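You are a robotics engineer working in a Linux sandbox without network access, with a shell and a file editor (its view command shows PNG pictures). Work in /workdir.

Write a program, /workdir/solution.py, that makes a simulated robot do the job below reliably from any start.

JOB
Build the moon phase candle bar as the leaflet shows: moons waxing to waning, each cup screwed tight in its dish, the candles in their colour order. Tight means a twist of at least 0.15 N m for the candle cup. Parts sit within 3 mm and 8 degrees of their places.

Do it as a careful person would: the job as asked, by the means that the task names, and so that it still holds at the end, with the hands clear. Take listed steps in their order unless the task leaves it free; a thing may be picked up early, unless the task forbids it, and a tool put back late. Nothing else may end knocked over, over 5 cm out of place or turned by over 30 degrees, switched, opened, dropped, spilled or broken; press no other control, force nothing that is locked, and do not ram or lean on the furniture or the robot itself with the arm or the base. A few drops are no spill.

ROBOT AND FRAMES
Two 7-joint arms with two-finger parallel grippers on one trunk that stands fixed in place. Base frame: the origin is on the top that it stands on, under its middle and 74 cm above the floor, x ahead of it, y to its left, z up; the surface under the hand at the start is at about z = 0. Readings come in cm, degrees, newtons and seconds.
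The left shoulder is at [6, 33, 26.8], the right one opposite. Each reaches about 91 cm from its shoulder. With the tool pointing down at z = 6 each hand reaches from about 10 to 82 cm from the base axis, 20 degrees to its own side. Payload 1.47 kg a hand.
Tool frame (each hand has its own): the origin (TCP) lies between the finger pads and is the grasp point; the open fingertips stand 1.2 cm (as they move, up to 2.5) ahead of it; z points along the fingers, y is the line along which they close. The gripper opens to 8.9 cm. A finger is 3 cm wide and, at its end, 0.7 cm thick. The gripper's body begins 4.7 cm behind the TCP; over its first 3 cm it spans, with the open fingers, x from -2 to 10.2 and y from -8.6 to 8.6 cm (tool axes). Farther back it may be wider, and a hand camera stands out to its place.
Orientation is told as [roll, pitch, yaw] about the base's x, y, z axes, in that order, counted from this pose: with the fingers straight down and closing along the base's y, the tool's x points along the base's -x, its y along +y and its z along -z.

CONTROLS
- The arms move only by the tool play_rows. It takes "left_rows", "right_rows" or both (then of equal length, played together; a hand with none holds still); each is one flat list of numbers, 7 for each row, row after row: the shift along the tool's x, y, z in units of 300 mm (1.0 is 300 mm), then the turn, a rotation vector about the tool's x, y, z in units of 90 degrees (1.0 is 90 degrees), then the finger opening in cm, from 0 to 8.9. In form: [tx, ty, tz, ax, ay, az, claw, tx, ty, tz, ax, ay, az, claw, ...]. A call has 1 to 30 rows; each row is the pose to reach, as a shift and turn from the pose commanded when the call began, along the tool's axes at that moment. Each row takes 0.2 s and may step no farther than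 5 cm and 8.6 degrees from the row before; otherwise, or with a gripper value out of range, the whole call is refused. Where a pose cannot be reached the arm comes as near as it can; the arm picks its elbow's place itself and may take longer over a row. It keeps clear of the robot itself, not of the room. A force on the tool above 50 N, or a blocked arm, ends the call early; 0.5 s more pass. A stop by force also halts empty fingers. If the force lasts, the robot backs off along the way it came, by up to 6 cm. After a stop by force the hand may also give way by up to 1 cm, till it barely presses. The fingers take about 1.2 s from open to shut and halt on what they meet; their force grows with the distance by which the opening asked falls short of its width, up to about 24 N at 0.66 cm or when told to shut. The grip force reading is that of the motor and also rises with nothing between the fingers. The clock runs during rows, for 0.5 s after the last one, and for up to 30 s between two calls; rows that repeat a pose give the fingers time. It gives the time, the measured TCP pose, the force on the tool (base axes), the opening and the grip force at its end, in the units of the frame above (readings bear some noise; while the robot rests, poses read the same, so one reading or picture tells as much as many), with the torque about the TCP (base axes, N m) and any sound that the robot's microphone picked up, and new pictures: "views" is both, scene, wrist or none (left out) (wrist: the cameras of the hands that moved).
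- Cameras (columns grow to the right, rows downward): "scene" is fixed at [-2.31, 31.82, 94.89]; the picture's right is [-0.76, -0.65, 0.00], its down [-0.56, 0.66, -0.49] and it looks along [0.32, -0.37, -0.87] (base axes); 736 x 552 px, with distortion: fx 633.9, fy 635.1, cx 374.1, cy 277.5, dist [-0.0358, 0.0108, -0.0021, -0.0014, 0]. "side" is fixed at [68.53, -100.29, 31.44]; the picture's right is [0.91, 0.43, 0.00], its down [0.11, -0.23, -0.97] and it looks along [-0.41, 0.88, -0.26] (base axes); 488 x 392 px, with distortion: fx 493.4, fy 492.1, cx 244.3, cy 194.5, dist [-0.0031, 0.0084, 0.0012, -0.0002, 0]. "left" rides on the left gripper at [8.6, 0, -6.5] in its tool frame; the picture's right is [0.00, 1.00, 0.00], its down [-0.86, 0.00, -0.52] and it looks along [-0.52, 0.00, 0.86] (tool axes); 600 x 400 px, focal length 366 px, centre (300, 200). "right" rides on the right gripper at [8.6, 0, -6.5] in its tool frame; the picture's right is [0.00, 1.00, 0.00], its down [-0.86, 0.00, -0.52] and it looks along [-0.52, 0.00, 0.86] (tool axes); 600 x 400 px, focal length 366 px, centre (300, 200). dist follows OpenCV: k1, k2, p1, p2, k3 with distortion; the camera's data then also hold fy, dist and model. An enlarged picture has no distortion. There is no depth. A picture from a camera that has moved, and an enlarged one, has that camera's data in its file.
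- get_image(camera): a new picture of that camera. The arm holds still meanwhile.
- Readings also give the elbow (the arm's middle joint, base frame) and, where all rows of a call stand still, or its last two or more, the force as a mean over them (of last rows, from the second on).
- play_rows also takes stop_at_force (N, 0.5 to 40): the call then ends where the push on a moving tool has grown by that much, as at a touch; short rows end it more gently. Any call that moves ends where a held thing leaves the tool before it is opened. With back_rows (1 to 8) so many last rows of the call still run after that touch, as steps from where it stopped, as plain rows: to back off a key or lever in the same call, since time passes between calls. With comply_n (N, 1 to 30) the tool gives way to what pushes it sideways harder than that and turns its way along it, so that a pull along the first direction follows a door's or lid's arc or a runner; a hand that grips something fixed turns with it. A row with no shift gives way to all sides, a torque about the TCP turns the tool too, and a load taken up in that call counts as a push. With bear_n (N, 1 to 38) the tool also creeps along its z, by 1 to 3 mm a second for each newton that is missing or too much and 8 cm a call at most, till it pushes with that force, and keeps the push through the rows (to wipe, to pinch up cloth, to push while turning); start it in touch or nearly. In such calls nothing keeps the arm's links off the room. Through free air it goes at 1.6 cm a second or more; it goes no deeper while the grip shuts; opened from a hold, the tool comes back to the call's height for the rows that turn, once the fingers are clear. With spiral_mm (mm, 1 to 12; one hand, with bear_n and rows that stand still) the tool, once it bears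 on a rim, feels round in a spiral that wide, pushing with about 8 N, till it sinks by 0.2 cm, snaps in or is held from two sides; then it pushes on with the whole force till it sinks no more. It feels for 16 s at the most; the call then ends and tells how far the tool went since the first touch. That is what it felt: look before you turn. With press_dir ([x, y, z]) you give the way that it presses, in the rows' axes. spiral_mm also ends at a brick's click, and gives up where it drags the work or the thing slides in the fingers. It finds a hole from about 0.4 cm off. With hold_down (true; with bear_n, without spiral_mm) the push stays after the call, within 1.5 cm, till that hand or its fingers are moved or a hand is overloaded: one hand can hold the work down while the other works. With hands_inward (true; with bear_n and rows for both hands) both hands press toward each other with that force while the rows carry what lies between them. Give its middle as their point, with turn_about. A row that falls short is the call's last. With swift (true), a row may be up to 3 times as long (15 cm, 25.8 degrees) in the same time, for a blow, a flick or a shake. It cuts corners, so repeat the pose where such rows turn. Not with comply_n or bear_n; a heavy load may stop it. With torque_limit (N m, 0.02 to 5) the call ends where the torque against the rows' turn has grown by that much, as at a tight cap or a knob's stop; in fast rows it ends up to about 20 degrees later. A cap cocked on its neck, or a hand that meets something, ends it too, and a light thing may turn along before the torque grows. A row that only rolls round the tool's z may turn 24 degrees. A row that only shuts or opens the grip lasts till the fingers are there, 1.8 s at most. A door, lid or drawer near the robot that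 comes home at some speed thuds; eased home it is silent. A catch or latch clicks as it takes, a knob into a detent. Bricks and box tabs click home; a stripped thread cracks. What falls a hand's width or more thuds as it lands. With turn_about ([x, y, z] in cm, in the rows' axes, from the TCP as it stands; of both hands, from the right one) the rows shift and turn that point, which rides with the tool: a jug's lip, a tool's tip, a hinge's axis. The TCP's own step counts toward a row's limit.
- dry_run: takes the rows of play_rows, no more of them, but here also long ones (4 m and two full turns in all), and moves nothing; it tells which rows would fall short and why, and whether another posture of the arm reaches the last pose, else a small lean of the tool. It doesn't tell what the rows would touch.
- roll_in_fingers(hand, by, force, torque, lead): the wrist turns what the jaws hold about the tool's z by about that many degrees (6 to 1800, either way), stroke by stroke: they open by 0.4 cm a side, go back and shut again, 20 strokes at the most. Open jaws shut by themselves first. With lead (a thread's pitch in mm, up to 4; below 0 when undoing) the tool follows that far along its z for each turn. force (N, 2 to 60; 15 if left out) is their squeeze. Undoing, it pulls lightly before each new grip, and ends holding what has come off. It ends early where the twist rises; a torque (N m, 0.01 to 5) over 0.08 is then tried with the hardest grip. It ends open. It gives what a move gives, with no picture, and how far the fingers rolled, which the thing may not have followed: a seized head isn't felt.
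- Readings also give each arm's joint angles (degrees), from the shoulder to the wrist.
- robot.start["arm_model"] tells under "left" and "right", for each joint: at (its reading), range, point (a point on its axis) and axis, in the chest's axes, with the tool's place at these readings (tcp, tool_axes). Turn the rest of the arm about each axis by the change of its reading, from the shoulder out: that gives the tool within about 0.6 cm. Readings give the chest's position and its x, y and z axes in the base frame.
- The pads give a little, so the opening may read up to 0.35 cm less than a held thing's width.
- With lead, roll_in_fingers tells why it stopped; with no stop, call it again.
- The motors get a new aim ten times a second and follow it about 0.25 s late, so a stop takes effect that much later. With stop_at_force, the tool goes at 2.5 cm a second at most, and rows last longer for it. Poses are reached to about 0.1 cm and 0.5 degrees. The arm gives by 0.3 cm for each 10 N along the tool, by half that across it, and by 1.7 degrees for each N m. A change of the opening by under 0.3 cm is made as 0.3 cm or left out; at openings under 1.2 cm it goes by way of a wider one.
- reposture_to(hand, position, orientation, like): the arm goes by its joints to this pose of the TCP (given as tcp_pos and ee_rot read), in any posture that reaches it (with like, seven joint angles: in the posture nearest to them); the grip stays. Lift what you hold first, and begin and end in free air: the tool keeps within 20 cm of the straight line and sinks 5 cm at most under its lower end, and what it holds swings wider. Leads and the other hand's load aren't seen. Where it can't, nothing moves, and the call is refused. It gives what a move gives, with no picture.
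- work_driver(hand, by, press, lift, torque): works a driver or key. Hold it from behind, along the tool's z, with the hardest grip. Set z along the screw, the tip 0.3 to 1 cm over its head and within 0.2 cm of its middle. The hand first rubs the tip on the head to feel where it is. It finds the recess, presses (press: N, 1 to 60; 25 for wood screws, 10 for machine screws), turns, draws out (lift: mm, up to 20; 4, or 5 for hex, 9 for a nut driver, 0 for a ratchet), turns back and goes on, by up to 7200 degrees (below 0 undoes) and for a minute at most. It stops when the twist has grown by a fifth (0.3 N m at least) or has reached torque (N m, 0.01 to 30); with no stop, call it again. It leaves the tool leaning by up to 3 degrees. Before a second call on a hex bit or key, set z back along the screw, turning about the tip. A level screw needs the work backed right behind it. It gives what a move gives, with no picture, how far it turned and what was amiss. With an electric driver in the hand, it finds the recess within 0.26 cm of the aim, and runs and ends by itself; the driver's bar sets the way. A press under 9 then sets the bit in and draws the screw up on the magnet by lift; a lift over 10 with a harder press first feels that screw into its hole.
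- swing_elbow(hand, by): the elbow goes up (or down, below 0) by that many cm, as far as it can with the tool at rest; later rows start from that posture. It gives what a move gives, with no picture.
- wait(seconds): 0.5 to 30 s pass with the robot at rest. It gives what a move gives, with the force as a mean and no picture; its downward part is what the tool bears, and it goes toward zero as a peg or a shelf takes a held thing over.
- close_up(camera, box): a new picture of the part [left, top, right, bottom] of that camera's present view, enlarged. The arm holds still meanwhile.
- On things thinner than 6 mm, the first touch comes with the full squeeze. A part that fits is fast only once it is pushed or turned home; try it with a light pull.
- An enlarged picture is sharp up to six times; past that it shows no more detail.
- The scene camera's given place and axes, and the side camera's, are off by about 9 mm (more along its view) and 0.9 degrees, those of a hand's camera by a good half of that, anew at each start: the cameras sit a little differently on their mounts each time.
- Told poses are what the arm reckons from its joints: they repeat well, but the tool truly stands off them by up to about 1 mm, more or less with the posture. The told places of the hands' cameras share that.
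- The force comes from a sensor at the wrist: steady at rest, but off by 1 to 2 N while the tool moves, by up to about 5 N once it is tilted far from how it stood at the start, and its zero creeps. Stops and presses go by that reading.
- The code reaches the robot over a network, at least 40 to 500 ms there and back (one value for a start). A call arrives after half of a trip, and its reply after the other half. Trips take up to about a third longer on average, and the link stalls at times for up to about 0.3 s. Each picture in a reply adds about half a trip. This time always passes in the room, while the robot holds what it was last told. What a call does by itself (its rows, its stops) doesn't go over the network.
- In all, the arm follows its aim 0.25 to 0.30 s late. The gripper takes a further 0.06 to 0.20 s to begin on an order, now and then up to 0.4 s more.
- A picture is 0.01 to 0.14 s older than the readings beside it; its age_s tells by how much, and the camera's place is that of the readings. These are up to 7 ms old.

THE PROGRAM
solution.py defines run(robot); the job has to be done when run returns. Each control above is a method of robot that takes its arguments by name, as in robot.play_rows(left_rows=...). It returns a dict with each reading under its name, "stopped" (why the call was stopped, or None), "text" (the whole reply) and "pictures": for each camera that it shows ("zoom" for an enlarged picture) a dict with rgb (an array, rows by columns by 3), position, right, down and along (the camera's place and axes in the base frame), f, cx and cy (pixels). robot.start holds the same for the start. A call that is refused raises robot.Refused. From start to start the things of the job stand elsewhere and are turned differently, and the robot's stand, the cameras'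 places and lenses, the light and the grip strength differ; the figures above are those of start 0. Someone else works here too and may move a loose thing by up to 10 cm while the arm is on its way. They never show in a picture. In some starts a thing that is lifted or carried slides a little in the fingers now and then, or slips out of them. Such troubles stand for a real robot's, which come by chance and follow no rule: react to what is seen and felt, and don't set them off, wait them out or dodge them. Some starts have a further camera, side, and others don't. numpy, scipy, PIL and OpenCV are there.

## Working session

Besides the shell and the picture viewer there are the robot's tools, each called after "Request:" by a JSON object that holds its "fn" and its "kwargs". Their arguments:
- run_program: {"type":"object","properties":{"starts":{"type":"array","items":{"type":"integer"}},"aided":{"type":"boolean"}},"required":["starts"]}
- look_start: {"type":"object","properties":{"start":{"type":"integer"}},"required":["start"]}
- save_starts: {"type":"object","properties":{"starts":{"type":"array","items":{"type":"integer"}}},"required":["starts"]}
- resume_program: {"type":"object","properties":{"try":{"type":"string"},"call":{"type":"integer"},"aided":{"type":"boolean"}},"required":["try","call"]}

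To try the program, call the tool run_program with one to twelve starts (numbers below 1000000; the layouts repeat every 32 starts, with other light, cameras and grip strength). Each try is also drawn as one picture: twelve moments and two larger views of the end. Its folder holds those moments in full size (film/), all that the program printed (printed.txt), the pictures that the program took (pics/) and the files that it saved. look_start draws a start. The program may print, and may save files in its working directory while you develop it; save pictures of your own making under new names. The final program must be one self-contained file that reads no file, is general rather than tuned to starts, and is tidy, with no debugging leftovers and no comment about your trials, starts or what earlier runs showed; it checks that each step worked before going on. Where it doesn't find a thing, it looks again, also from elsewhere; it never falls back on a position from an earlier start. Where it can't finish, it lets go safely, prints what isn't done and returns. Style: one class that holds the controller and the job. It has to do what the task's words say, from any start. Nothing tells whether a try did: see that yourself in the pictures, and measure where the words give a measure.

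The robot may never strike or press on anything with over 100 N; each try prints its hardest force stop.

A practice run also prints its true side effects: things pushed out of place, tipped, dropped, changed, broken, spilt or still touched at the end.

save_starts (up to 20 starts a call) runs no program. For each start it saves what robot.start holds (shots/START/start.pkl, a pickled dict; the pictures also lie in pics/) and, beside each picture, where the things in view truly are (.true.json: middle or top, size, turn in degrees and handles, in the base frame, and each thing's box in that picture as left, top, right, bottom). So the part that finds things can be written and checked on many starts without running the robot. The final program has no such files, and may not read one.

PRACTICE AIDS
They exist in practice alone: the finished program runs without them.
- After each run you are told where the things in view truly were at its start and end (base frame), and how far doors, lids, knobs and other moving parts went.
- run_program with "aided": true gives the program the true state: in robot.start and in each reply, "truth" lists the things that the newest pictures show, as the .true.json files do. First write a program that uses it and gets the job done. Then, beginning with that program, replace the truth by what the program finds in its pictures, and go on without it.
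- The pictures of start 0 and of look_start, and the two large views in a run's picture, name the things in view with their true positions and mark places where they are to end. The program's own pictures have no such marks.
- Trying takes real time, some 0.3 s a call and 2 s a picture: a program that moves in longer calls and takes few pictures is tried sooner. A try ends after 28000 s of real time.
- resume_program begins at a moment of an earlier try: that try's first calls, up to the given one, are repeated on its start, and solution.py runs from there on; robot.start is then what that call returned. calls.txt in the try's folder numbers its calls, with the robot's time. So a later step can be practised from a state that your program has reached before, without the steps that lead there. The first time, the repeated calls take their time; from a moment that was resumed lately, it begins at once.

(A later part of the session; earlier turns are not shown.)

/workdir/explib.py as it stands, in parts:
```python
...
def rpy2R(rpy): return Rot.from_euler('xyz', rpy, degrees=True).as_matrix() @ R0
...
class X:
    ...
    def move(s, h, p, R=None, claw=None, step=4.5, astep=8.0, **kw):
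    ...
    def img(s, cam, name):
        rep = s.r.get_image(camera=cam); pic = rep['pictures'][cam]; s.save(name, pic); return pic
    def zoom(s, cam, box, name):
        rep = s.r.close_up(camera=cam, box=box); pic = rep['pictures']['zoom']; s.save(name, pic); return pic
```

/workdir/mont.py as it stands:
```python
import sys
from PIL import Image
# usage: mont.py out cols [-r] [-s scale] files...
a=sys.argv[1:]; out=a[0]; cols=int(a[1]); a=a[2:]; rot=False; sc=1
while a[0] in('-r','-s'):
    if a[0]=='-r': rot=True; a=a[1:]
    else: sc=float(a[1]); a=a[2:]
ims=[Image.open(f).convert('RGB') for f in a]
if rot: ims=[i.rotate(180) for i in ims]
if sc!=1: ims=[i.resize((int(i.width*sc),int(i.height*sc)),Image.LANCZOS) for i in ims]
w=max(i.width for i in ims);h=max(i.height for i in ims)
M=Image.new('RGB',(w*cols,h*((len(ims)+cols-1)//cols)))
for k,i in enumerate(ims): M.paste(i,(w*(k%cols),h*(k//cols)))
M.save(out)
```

Request:
{"fn": "run_program", "kwargs": {"starts": [0]}}

```text
start 0: the program ran to its end; ended at 32 s after 38 calls; force stops 0; side effects: none; picture: runs/005_start0/film.png
truly, at the start (base frame, cm): candle bar middle [26.5, -11.5, 1.7], turned -88.0 degrees; crescent moon middle [39.4, 4.6, 4.1], turned -85.0 degrees; half moon middle [38.5, -46.5, 4.1], turned 90.0 degrees; gibbous moon middle [38.5, 15.8, 4.1], turned -85.0 degrees; full moon middle [38.9, 10.7, 4.1], turned -85.0 degrees; gibbous moon middle [38.5, -40.6, 4.1], turned -90.0 degrees; half moon middle [39.8, 0.1, 4.1], turned 95.0 degrees; crescent moon middle [38.5, -33.6, 4.1], turned -90.0 degrees; drip dish middle [38.8, 28.7, 0.6], turned -113.0 degrees; drip dish middle [11.7, -20.6, 0.6], turned -16.0 degrees; drip dish middle [46.4,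 -43.7, 0.6], turned 52.0 degrees; drip dish middle [32.5, -60.0, 0.6], turned 168.0 degrees; chime candle middle [39.8, -18.8, 5.6], turned -92.0 degrees; chime candle middle [40.0, -13.6, 5.6], turned -92.0 degrees; chime candle middle [39.5, -24.0, 5.6], turned -92.0 degrees; chime candle middle [40.2, -8.4, 5.6], turned -92.0 degrees
truly, at the end (base frame, cm): candle bar middle [26.5, -11.5, 1.7], turned -88.0 degrees; crescent moon middle [39.4, 4.6, 4.1], turned -85.0 degrees; half moon middle [38.5, -46.5, 4.1], turned 90.0 degrees; gibbous moon middle [38.5, 15.8, 4.1], turned -85.0 degrees; full moon middle [38.9, 10.7, 4.1], turned -85.0 degrees; gibbous moon middle [38.5, -40.6, 4.1], turned -90.0 degrees; half moon middle [39.8, 0.1, 4.1], turned 95.0 degrees; crescent moon middle [38.5, -33.6, 4.1], turned -90.0 degrees; drip dish middle [38.8, 28.7, 0.6], turned -113.0 degrees; drip dish middle [11.7, -20.6, 0.6], turned -16.0 degrees; drip dish middle [46.4, -43.7, 0.6], turned 52.0 degrees; drip dish middle [32.5, -60.0, 0.6], turned 168.0 degrees; chime candle middle [39.8, -18.8, 5.6], turned -92.0 degrees; chime candle middle [40.0, -13.6, 5.6], turned -92.0 degrees; chime candle middle [39.5, -24.0, 5.6], turned -92.0 degrees; chime candle middle [40.2, -8.4, 5.6], turned -92.0 degrees
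t: 8.3
left_tcp_pos: [29.11, 24.53, 28.44]
left_ee_rot: [0.0, -16.9, -89.9]
left_ft_force: [0.1, -0.2, 0.0]
left_wrist_torque: [0.04, 0.01, 0.0]
left_grip_width: 8.87
left_gripper_force: 0.1
left_joint angles: [127.4, -115.3, -27.6, 141.3, -51.7, 129.7, -175.9]
left_elbow: [25.18, 54.1, 18.5]
left hand out of reach, approached as far as the arm can: row 3 (row 3: joint 2, 7 at its end (1 is at the shoulder); short by 1.2 cm and 5.0 degrees)
right_tcp_pos: [28.01, -9.94, 20.05]
right_ee_rot: [0.0, 0.1, 0.0]
right_ft_force: [0.2, -0.1, 0.0]
right_wrist_torque: [0.02, 0.02, -0.01]
right_grip_width: 8.87
right_gripper_force: 0.1
right_joint angles: [61.0, -29.1, -13.6, 148.0, -7.5, 60.6, -127.1]
right_elbow: [2.32, -42.07, 54.91]
left joints allow a turn about the tool's z of: [0.0, -360.0]
chest position: [-0.0, 0.02, 26.79]
chest axes: [[1.0, 0.0, 0.0], [0.0, 1.0, 0.0], [0.0, 0.0, 1.0]]
0 [27.99, -10.09, 20.04] [0.3, -0.3, -0.1] 8.87 0.0
1 [28.11, -10.02, 19.95] [-0.1, 0.1, -0.1] 2.4 0.0
2 [28.01, -10.01, 20.02] [-0.3, 0.1, 89.8] 8.87 0.0
3 [27.96, -9.98, 20.02] [0.0, -0.3, 89.8] 5.2 0.0
4 [27.96, -9.97, 19.98] [0.1, 0.4, 90.3] 2.4 0.1
5 [27.97, -9.97, 19.99] [0.1, 0.4, 90.3] 0.0 19.2
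{'stopped': None, 'text': 'right hand would fall short: row 3, 4, 5 (row 3: joint 2, 7 at its end (1 is at the shoulder); short by 5.0 cm and 0.0 degrees; another posture of the arm reaches the last pose)', 'right hand would fall short': 'row 3, 4, 5 (row 3: joint 2, 7 at its end (1 is at the shoulder); short by 5.0 cm and 0.0 degrees; another posture of the arm reaches the last pose)', 'pictures': {}}
{'stopped': None, 'text': 'every row is in reach', 'every row is in reach': '', 'pictures': {}}
{'stopped': None, 'text': 'every row is in reach', 'every row is in reach': '', 'pictures': {}}
{'stopped': None, 'text': 'right hand would fall short: row 1, 2, 3 (row 1: joint 2, 7 at its end (1 is at the shoulder); short by 2.4 cm and 69.0 degrees; another posture of the arm reaches the last pose)', 'right hand would fall short': 'row 1, 2, 3 (row 1: joint 2, 7 at its end (1 is at the shoulder); short by 2.4 cm and 69.0 degrees; another posture of the arm reaches the last pose)', 'pictures': {}}
```

```bash
cd /workdir; r=$(ls -d runs/* | tail -1); cat $r/printed.txt; python3 mont.py tmp/m.png 2 -r $r/g0.png $r/gz0.png $r/g1.png $r/gz1.png $r/g2.png $r/g3.png $r/g4.png $r/gz4.png
```

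```text
t: 8.3
left_tcp_pos: [29.11, 24.53, 28.44]
left_ee_rot: [0.0, -16.9, -89.9]
left_ft_force: [0.1, -0.2, 0.0]
left_wrist_torque: [0.04, 0.01, 0.0]
left_grip_width: 8.87
left_gripper_force: 0.1
left_joint angles: [127.4, -115.3, -27.6, 141.3, -51.7, 129.7, -175.9]
left_elbow: [25.18, 54.1, 18.5]
left hand out of reach, approached as far as the arm can: row 3 (row 3: joint 2, 7 at its end (1 is at the shoulder); short by 1.2 cm and 5.0 degrees)
right_tcp_pos: [28.01, -9.94, 20.05]
right_ee_rot: [0.0, 0.1, 0.0]
right_ft_force: [0.2, -0.1, 0.0]
right_wrist_torque: [0.02, 0.02, -0.01]
right_grip_width: 8.87
right_gripper_force: 0.1
right_joint angles: [61.0, -29.1, -13.6, 148.0, -7.5, 60.6, -127.1]
right_elbow: [2.32, -42.07, 54.91]
left joints allow a turn about the tool's z of: [0.0, -360.0]
chest position: [-0.0, 0.02, 26.79]
chest axes: [[1.0, 0.0, 0.0], [0.0, 1.0, 0.0], [0.0, 0.0, 1.0]]
0 [27.99, -10.09, 20.04] [0.3, -0.3, -0.1] 8.87 0.0
1 [28.11, -10.02, 19.95] [-0.1, 0.1, -0.1] 2.4 0.0
2 [28.01, -10.01, 20.02] [-0.3, 0.1, 89.8] 8.87 0.0
3 [27.96, -9.98, 20.02] [0.0, -0.3, 89.8] 5.2 0.0
4 [27.96, -9.97, 19.98] [0.1, 0.4, 90.3] 2.4 0.1
5 [27.97, -9.97, 19.99] [0.1, 0.4, 90.3] 0.0 19.2
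{'stopped': None, 'text': 'right hand would fall short: row 3, 4, 5 (row 3: joint 2, 7 at its end (1 is at the shoulder); short by 5.0 cm and 0.0 degrees; another posture of the arm reaches the last pose)', 'right hand would fall short': 'row 3, 4, 5 (row 3: joint 2, 7 at its end (1 is at the shoulder); short by 5.0 cm and 0.0 degrees; another posture of the arm reaches the last pose)', 'pictures': {}}
{'stopped': None, 'text': 'every row is in reach', 'every row is in reach': '', 'pictures': {}}
{'stopped': None, 'text': 'every row is in reach', 'every row is in reach': '', 'pictures': {}}
{'stopped': None, 'text': 'right hand would fall short: row 1, 2, 3 (row 1: joint 2, 7 at its end (1 is at the shoulder); short by 2.4 cm and 69.0 degrees; another posture of the arm reaches the last pose)', 'right hand would fall short': 'row 1, 2, 3 (row 1: joint 2, 7 at its end (1 is at the shoulder); short by 2.4 cm and 69.0 degrees; another posture of the arm reaches the last pose)', 'pictures': {}}
```

View /workdir/tmp/m.png

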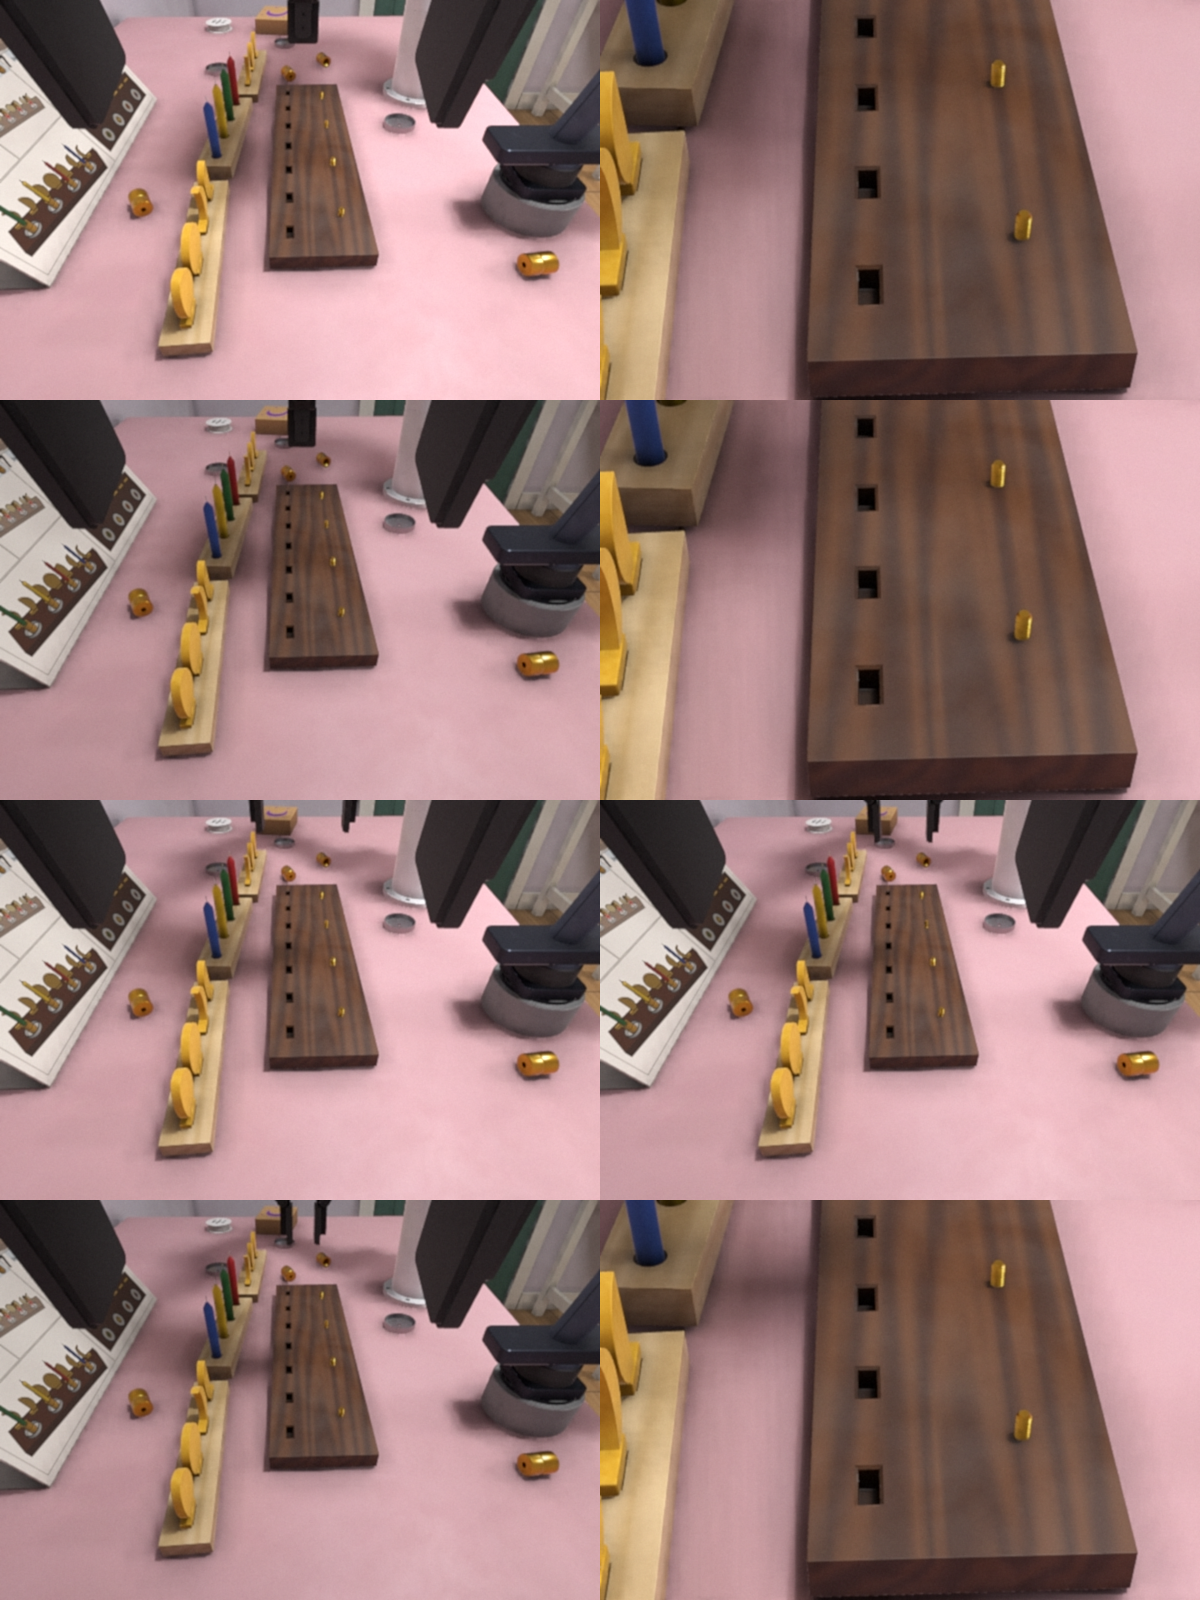

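```bash
cd /workdir; cat explib.py > solution.py; cat >> solution.py <<'EOF'
def proj(pic, P):
    d = np.array(P, float) - pic['position']; z = d @ pic['along']
    return pic['cx'] + pic['f'] * (d @ pic['right']) / z, pic['cy'] + pic['f'] * (d @ pic['down']) / z
def run(robot):
    x = X(robot)
    side = robot.start['pictures']['side']
    P = np.array([45, -50, 20.])
    x.move('right', [40, -50, 34], rpy2R([0, 0, 25]))
    for k, (yaw, claw) in enumerate([(25, 8.9), (25, 2.4), (115, 8.9), (115, 5.2), (115, 2.4), (115, 0.0)]):
        x.move('right', P, rpy2R([0, 0, yaw]), claw=claw)
        rep = x.move('right', P, rpy2R([0, 0, yaw]), claw=claw)
        print(k, rep['right_tcp_pos'], rep['right_ee_rot'], rep['right_grip_width'], rep['right_gripper_force'], rep['right_joint angles'])
        u, v = proj(side, P)
        if k in (0, 1, 2, 4): x.zoom('side', [int(u-120), int(v-160), int(u+120), int(v+32)], 'g%d' % k)
        x.zoom('side', [int(u-55), int(v-58), int(u+55), int(v+30)], 'gz%d' % k)
        if k > 1: x.img('right', 'r%d' % k)
EOF
```

```text
(no output)
```

Request:
{"fn": "run_program", "kwargs": {"starts": [0]}}

```text
start 0: the program ran to its end; ended at 23 s after 27 calls; force stops 0; side effects: none; picture: runs/006_start0/film.png
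truly, at the start (base frame, cm): candle bar middle [26.5, -11.5, 1.7], turned -88.0 degrees; crescent moon middle [39.4, 4.6, 4.1], turned -85.0 degrees; half moon middle [38.5, -46.5, 4.1], turned 90.0 degrees; gibbous moon middle [38.5, 15.8, 4.1], turned -85.0 degrees; full moon middle [38.9, 10.7, 4.1], turned -85.0 degrees; gibbous moon middle [38.5, -40.6, 4.1], turned -90.0 degrees; half moon middle [39.8, 0.1, 4.1], turned 95.0 degrees; crescent moon middle [38.5, -33.6, 4.1], turned -90.0 degrees; drip dish middle [38.8, 28.7, 0.6], turned -113.0 degrees; drip dish middle [11.7, -20.6, 0.6], turned -16.0 degrees; drip dish middle [46.4, -43.7, 0.6], turned 52.0 degrees; drip dish middle [32.5, -60.0, 0.6], turned 168.0 degrees; chime candle middle [39.8, -18.8, 5.6], turned -92.0 degrees; chime candle middle [40.0, -13.6, 5.6], turned -92.0 degrees; chime candle middle [39.5, -24.0, 5.6], turned -92.0 degrees; chime candle middle [40.2, -8.4, 5.6], turned -92.0 degrees
truly, at the end (base frame, cm): candle bar middle [26.5, -11.5, 1.7], turned -88.0 degrees; crescent moon middle [39.4, 4.6, 4.1], turned -85.0 degrees; half moon middle [38.5, -46.5, 4.1], turned 90.0 degrees; gibbous moon middle [38.5, 15.8, 4.1], turned -85.0 degrees; full moon middle [38.9, 10.7, 4.1], turned -85.0 degrees; gibbous moon middle [38.5, -40.6, 4.1], turned -90.0 degrees; half moon middle [39.8, 0.1, 4.1], turned 95.0 degrees; crescent moon middle [38.5, -33.6, 4.1], turned -90.0 degrees; drip dish middle [38.8, 28.7, 0.6], turned -113.0 degrees; drip dish middle [11.7, -20.6, 0.6], turned -16.0 degrees; drip dish middle [46.4, -43.7, 0.6], turned 52.0 degrees; drip dish middle [32.5, -60.0, 0.6], turned 168.0 degrees; chime candle middle [39.8, -18.8, 5.6], turned -92.0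 degrees; chime candle middle [40.0, -13.6, 5.6], turned -92.0 degrees; chime candle middle [39.5, -24.0, 5.6], turned -92.0 degrees; chime candle middle [40.2, -8.4, 5.6], turned -92.0 degrees
0 [44.96, -50.06, 20.03] [0.0, -0.1, 24.8] 8.87 0.1 [84.6, -89.3, -62.6, 121.7, -74.1, 112.6, -175.2]
1 [44.96, -50.03, 20.08] [0.1, -0.1, 25.3] 2.4 0.2 [85.0, -89.9, -62.3, 121.6, -74.5, 113.2, -175.5]
2 [44.91, -49.84, 20.09] [0.2, 0.1, 28.7] 8.87 0.1 [105.6, -115.6, -41.9, 120.7, -92.4, 143.0, -175.1]
3 [44.91, -49.83, 20.09] [0.2, 0.1, 28.9] 5.2 0.1 [105.5, -115.5, -41.9, 120.7, -92.4, 143.0, -175.3]
4 [44.91, -49.83, 20.08] [0.2, 0.1, 28.9] 2.4 0.1 [105.5, -115.6, -41.9, 120.7, -92.4, 143.0, -175.3]
5 [44.91, -49.84, 20.08] [0.2, 0.1, 28.9] 0.0 19.6 [105.5, -115.6, -41.9, 120.7, -92.4, 143.0, -175.3]
```

```bash
cd /workdir; r=$(ls -d runs/* | tail -1); python3 - <<EOF
import pickle,cv2,numpy as np
from explib import *
r='$r'
def proj(pic, P):
    d = np.array(P, float) - pic['position']; z = d @ pic['along']
    return int(round(pic['cx'] + pic['f'] * (d @ pic['right']) / z)), int(round(pic['cy'] + pic['f'] * (d @ pic['down']) / z))
P=np.array([45,-50,20.])
for n,yaw in [('g0',25),('g2',115),('g4',115),('gz0',25),('gz1',25),('gz2',115),('gz3',115),('gz4',115),('gz5',115)]:
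    p=pickle.load(open(f'{r}/{n}.pkl','rb')); im=p['rgb'][...,::-1].copy()
    im=(255*(im/255.)**0.6).astype(np.uint8)
    R=rpy2R([0,0,25])
    st=1 if 'z' in n else 2
    for i in range(-14,15,st):
        for j in range(-20,5,st):
            cv2.circle(im,proj(p,P+R@[i,0,j]),1 if (i,j)!=(0,0) else 3,(0,0,255) if i and j else (0,255,0),-1)
    cv2.imwrite(f'tmp/{n}.png',im)
EOF
python3 mont.py tmp/m.png 3 tmp/g0.png tmp/g2.png tmp/g4.png tmp/gz0.png tmp/gz1.png tmp/gz2.png tmp/gz3.png tmp/gz4.png tmp/gz5.png
```

```text
(no output)
```

View /workdir/tmp/m.png

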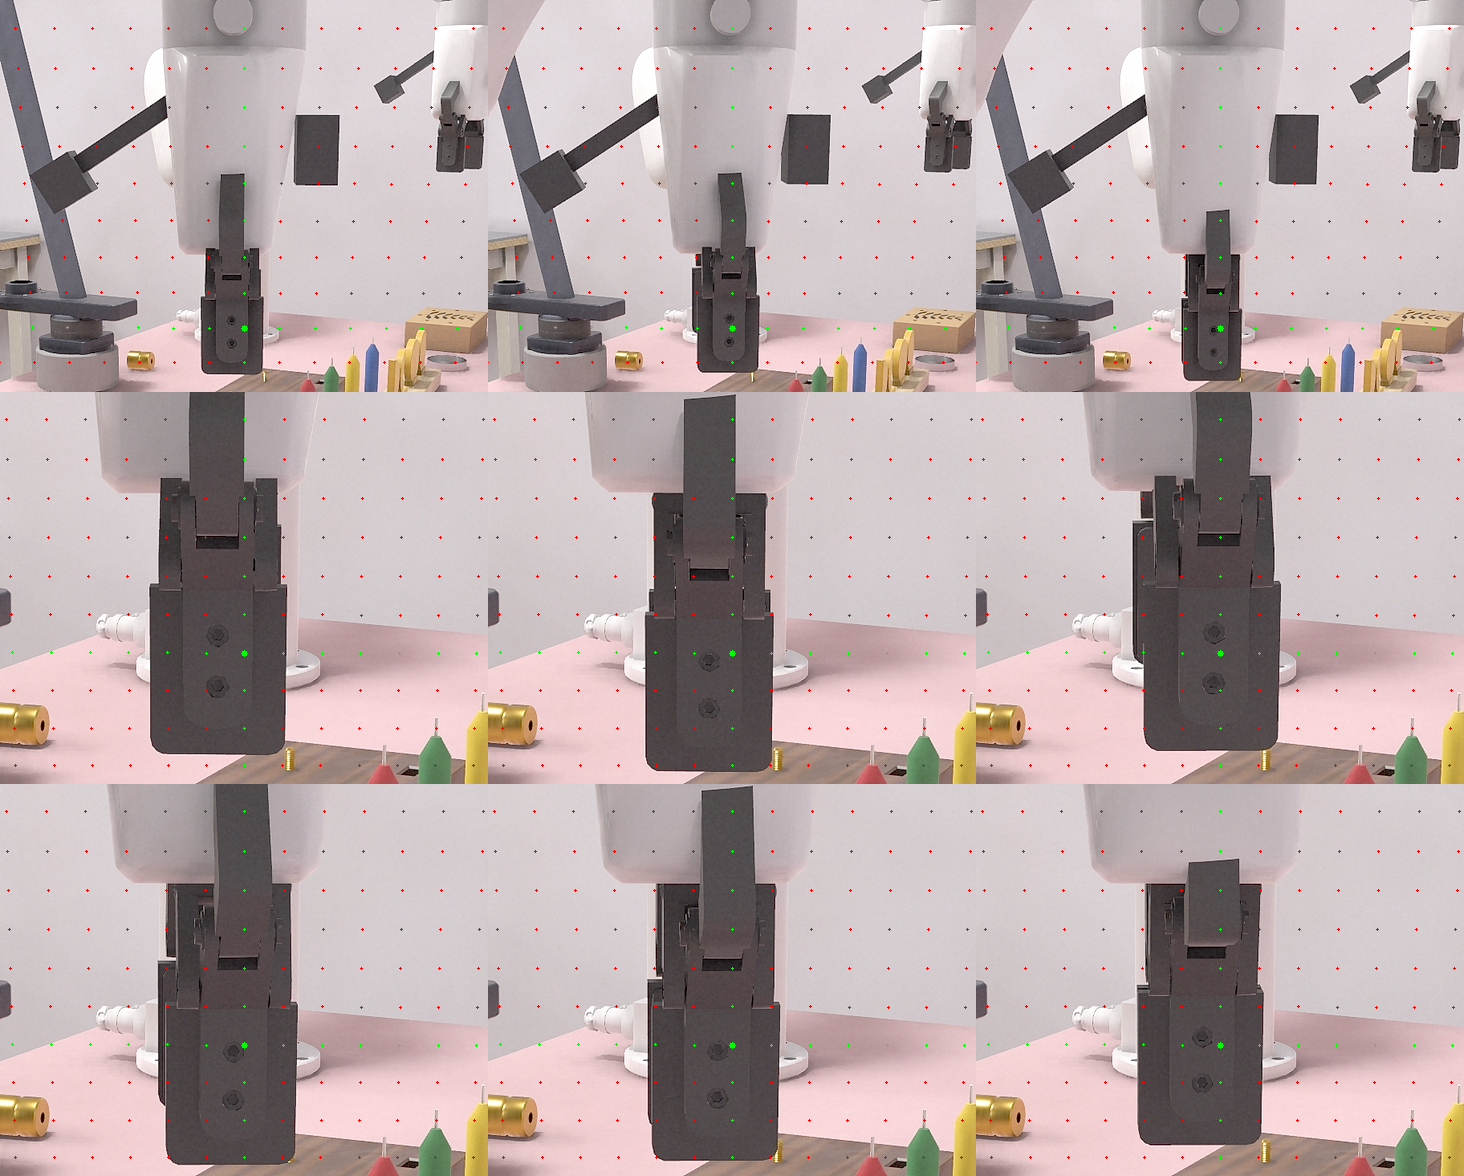

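```bash
cd /workdir; cat > vis.py <<'EOF'
import numpy as np, cv2, pickle, json
def proj(pic, P):
    d = np.asarray(P, float) - pic['position']; z = d @ pic['along']
    x = d @ pic['right'] / z; y = d @ pic['down'] / z
    if pic.get('dist') is not None:
        k1,k2,p1,p2,k3 = pic['dist']; r2 = x*x+y*y; s = 1+k1*r2+k2*r2*r2+k3*r2**3
        x, y = x*s+2*p1*x*y+p2*(r2+2*x*x), y*s+p1*(r2+2*y*y)+2*p2*x*y
    u = pic['cx']+pic['f']*x; v = pic['cy']+pic.get('fy',pic['f'])*y
    return np.stack([np.where(z>0,u,-1e4), np.where(z>0,v,-1e4)], -1)
def ortho(pic, z=0, xr=(-25,85), yr=(-125,125), res=0.33):
    xs = np.arange(xr[1], xr[0], -res); ys = np.arange(yr[1], yr[0], -res)
    X, Y = np.meshgrid(xs, ys, indexing='ij')
    uv = proj(pic, np.stack([X, Y, X*0+z], -1)).astype(np.float32)
    return cv2.remap(pic['rgb'], uv[...,0], uv[...,1], cv2.INTER_LINEAR)
EOF
python3 - <<'EOF'
from vis import *
ims=[]
for s in [0,1,2,4,5,10,13,16,18,19]:
    st=pickle.load(open(f'shots/{s}/start.pkl','rb'))
    o=ortho(st['pictures']['scene'])[...,::-1].copy()
    for y in range(-120,121,20):
        for x in range(-20,81,20):
            cv2.circle(o,(int((125-y)/.33),int((85-x)/.33)),2,(0,255,0) if x and y else (255,0,0),-1)
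    cv2.putText(o,str(s),(5,25),0,1,(255,255,0),2)
    ims.append(o)
cv2.imwrite('tmp/m.png',np.vstack([np.hstack(ims[i:i+2]) for i in range(0,10,2)]))
EOF
```

```text
(no output)
```

View /workdir/tmp/m.png

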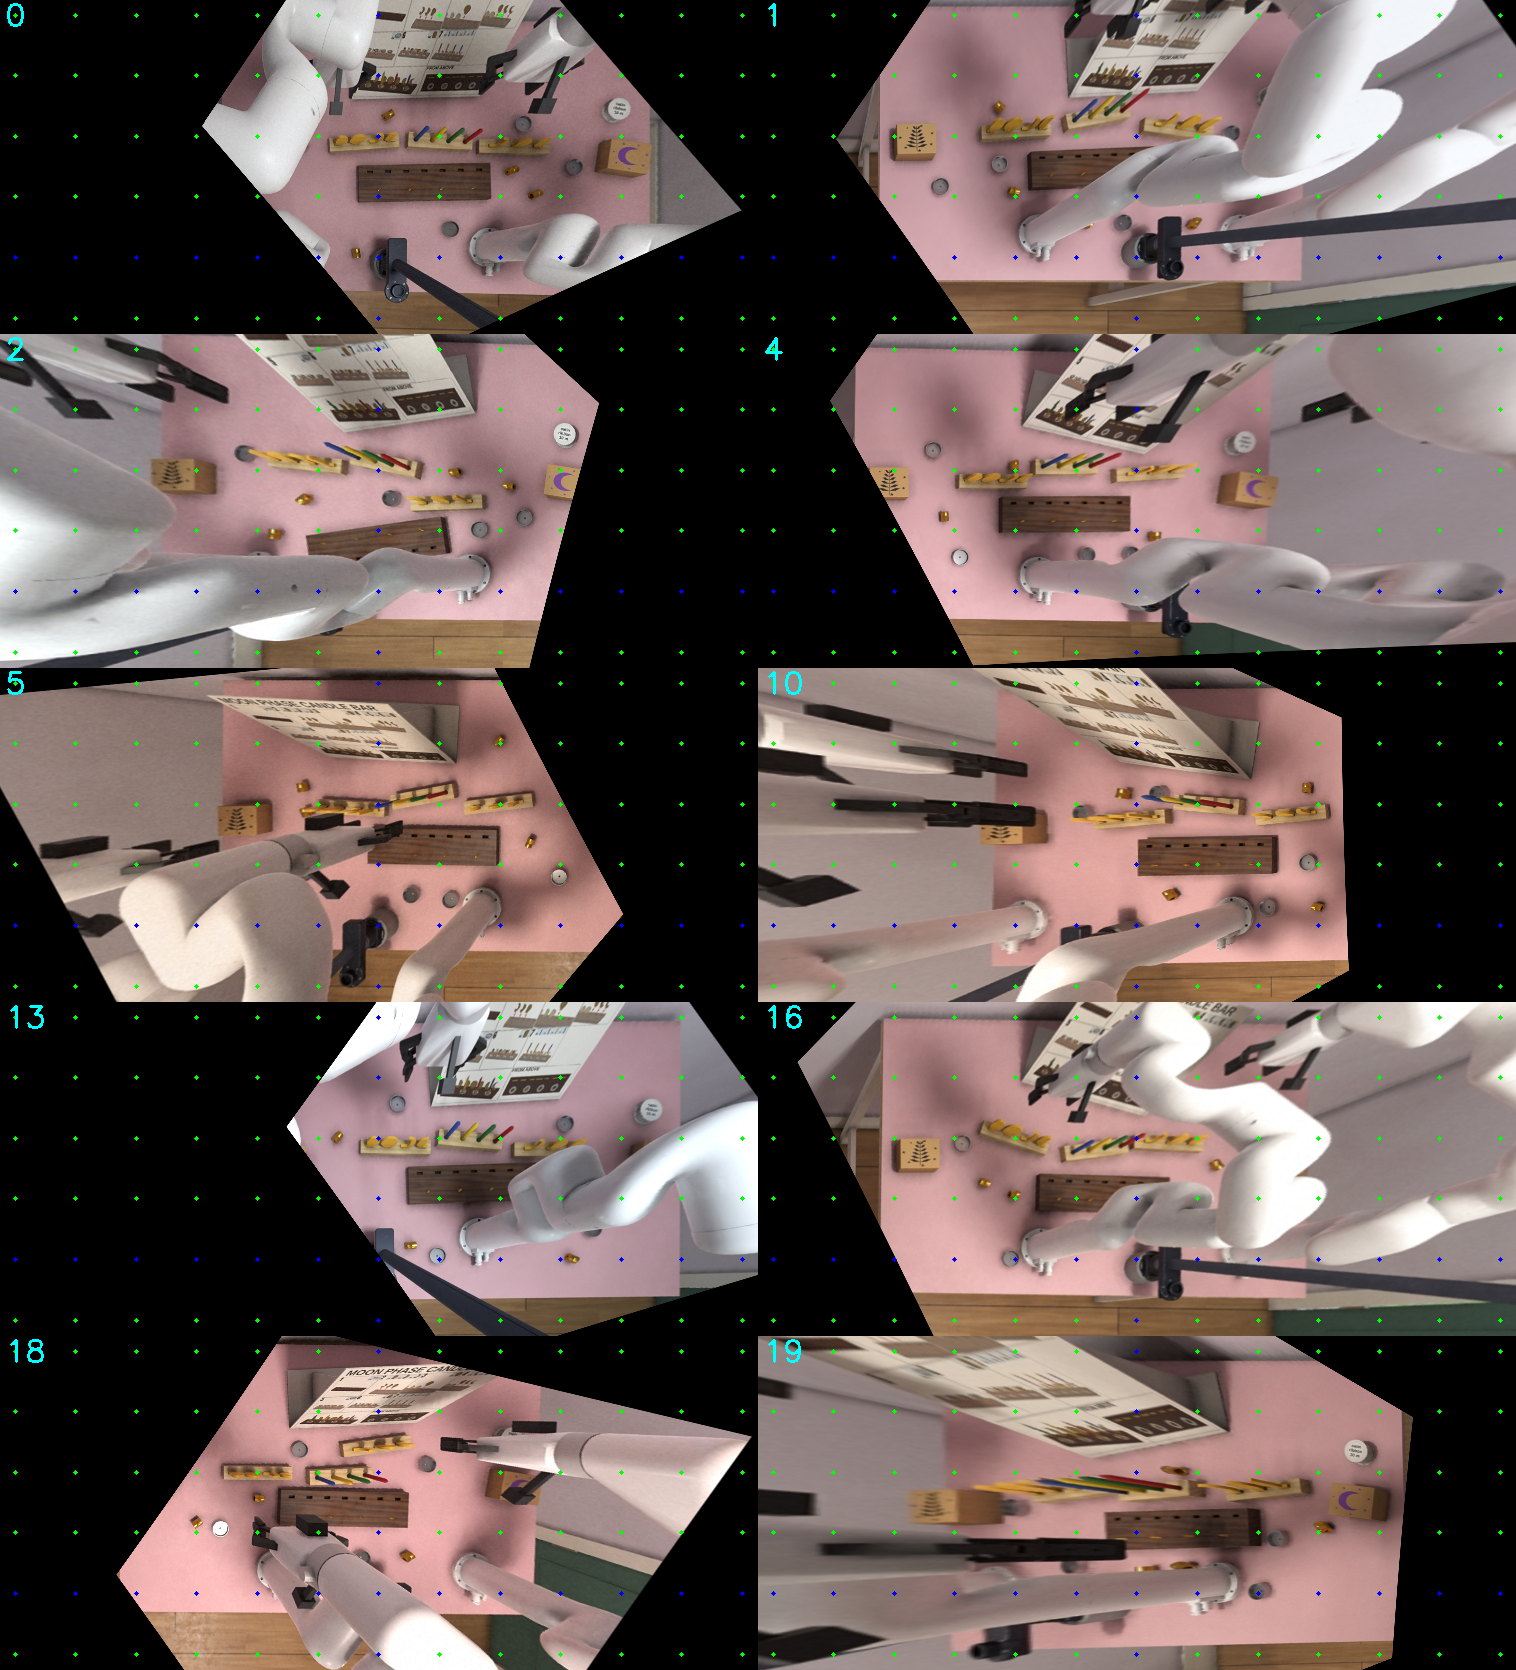

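```bash
cd /workdir; python3 mont.py tmp/m.png 4 -r -s 0.66 $(for s in $(seq 0 21); do echo shots/$s/pics/000_right.png; done)
```

```text
(no output)
```

View /workdir/tmp/m.png

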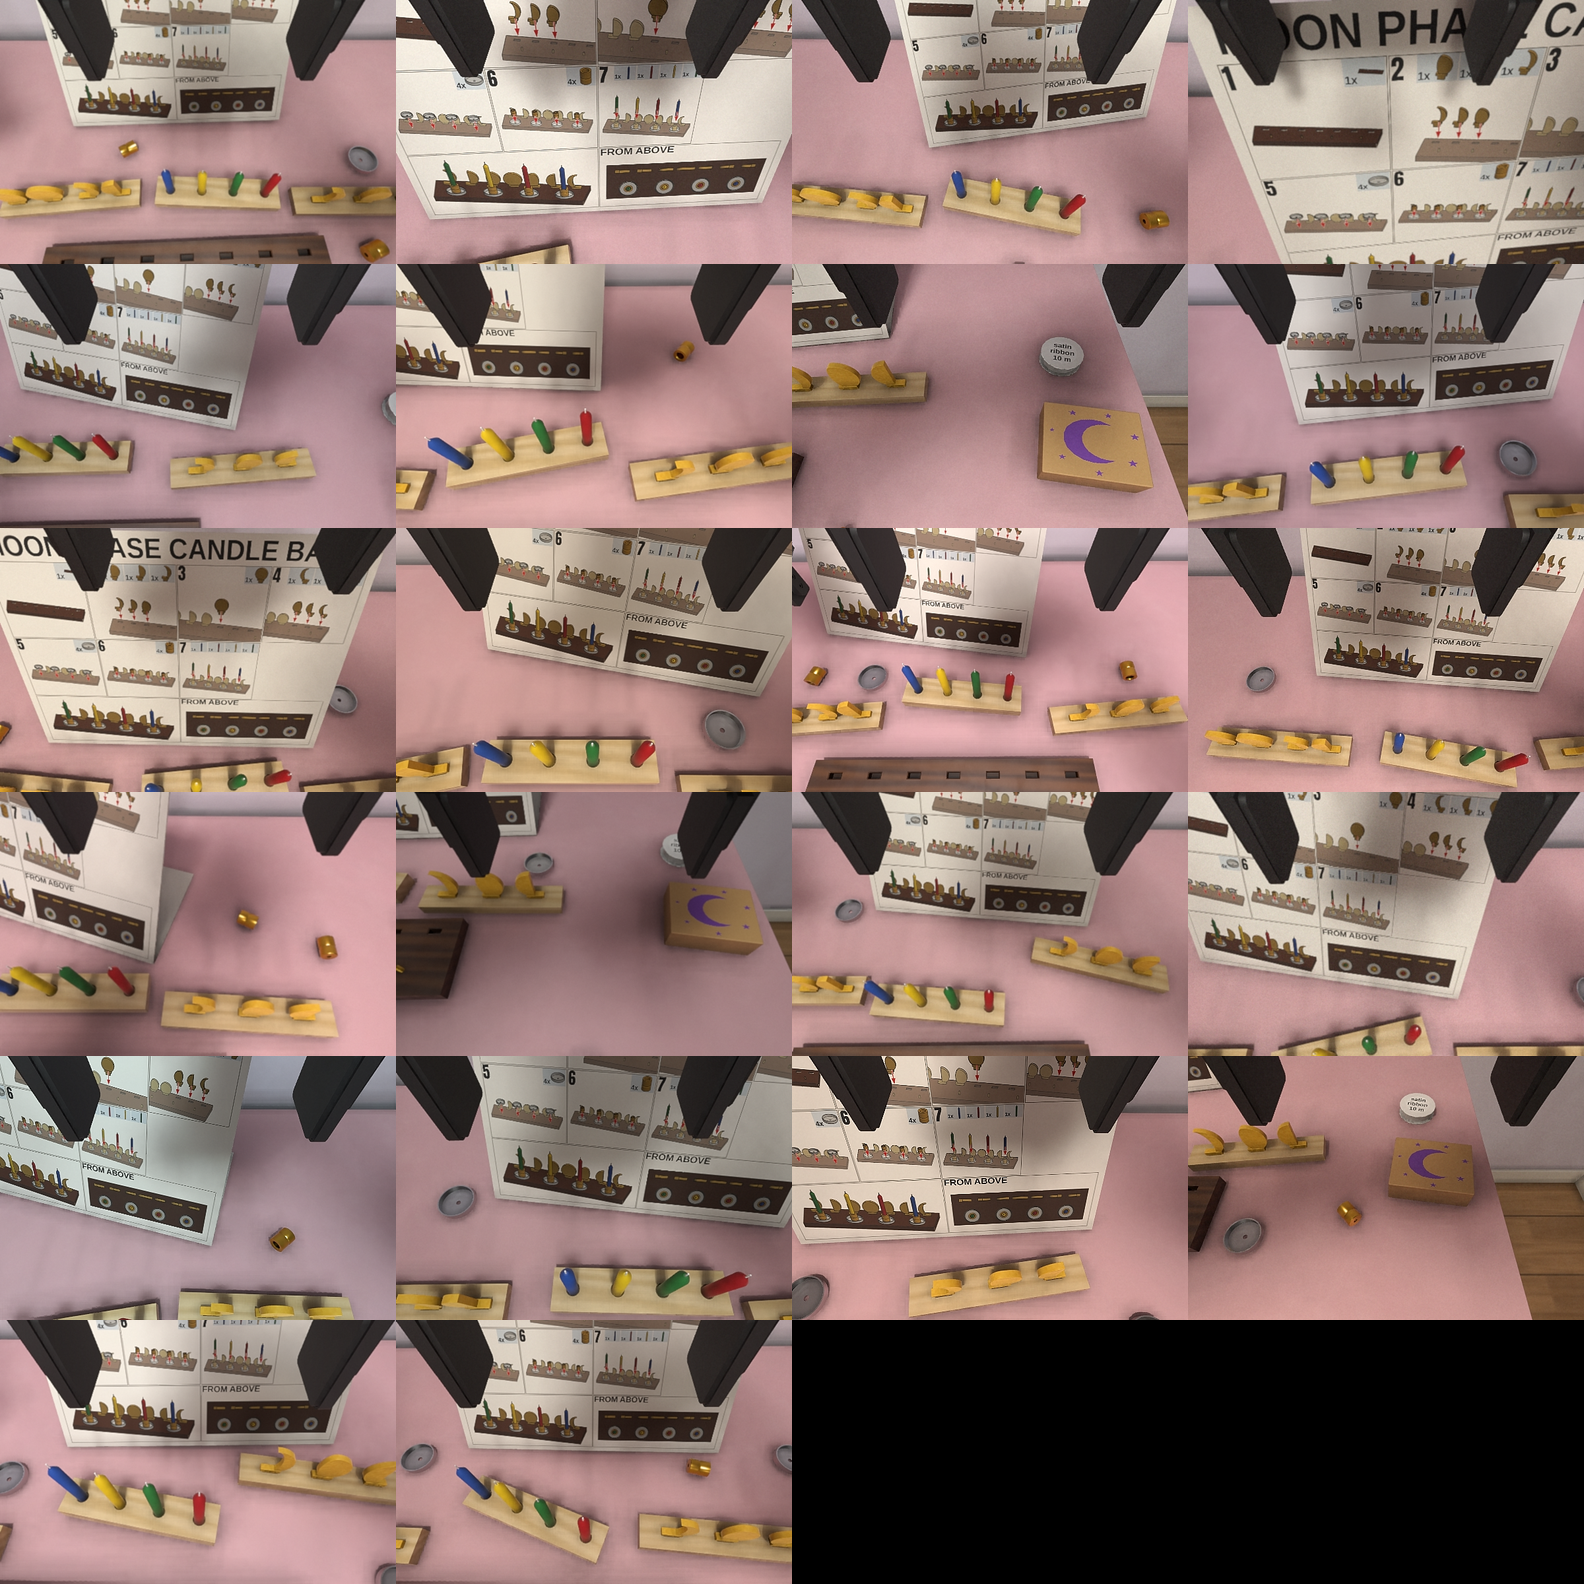

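```bash
cd /workdir; cat >> vis.py <<'EOF'
def plane_view(pic, O, U, V, ur, vr, res, grid=1.0):
    us = np.arange(ur[0], ur[1], res); vs = np.arange(vr[1], vr[0], -res)
    A, B = np.meshgrid(us, vs)
    uv = proj(pic, np.asarray(O,float) + A[...,None]*np.asarray(U,float) + B[...,None]*np.asarray(V,float)).astype(np.float32)
    o = cv2.remap(pic['rgb'], uv[...,0], uv[...,1], cv2.INTER_CUBIC)[...,::-1].copy()
    if grid:
        for u in np.arange(np.ceil(ur[0]/grid)*grid, ur[1], grid):
            for v in np.arange(np.ceil(vr[0]/grid)*grid, vr[1], grid):
                cv2.circle(o,(int(round((u-ur[0])/res)),int(round((vr[1]-v)/res))),1,(0,255,0) if abs(u)>1e-6 and abs(v)>1e-6 else (255,0,0),-1)
    return o
def L(f): return pickle.load(open(f,'rb'))
def cs(a): return np.array([np.cos(np.radians(a)), np.sin(np.radians(a)), 0])
EOF
python3 - <<'EOF'
from vis import *
r='runs/004_start0/'
a=plane_view(L(r+'f.pkl'),[26.5,-11.5,2.2],cs(-88),cs(2),(-22,22),(-8,8),0.03)
row=[]
for n,P in [('b0',[39.8,.1,0]),('b1',[39.4,4.6,0]),('b2',[38.9,10.7,0]),('b3',[38.5,15.8,0])]:
    row.append(plane_view(L(r+n+'.pkl'),np.array(P)-0.4*cs(5),cs(-85),[0,0,1],(-3.3,3.3),(0,8.5),0.018,0.5))
b=np.hstack(row); w=min(a.shape[1],b.shape[1])
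cv2.imwrite('tmp/m.png',np.vstack([a[:,:w],b[:,:w]]))
EOF
```

```text
(no output)
```

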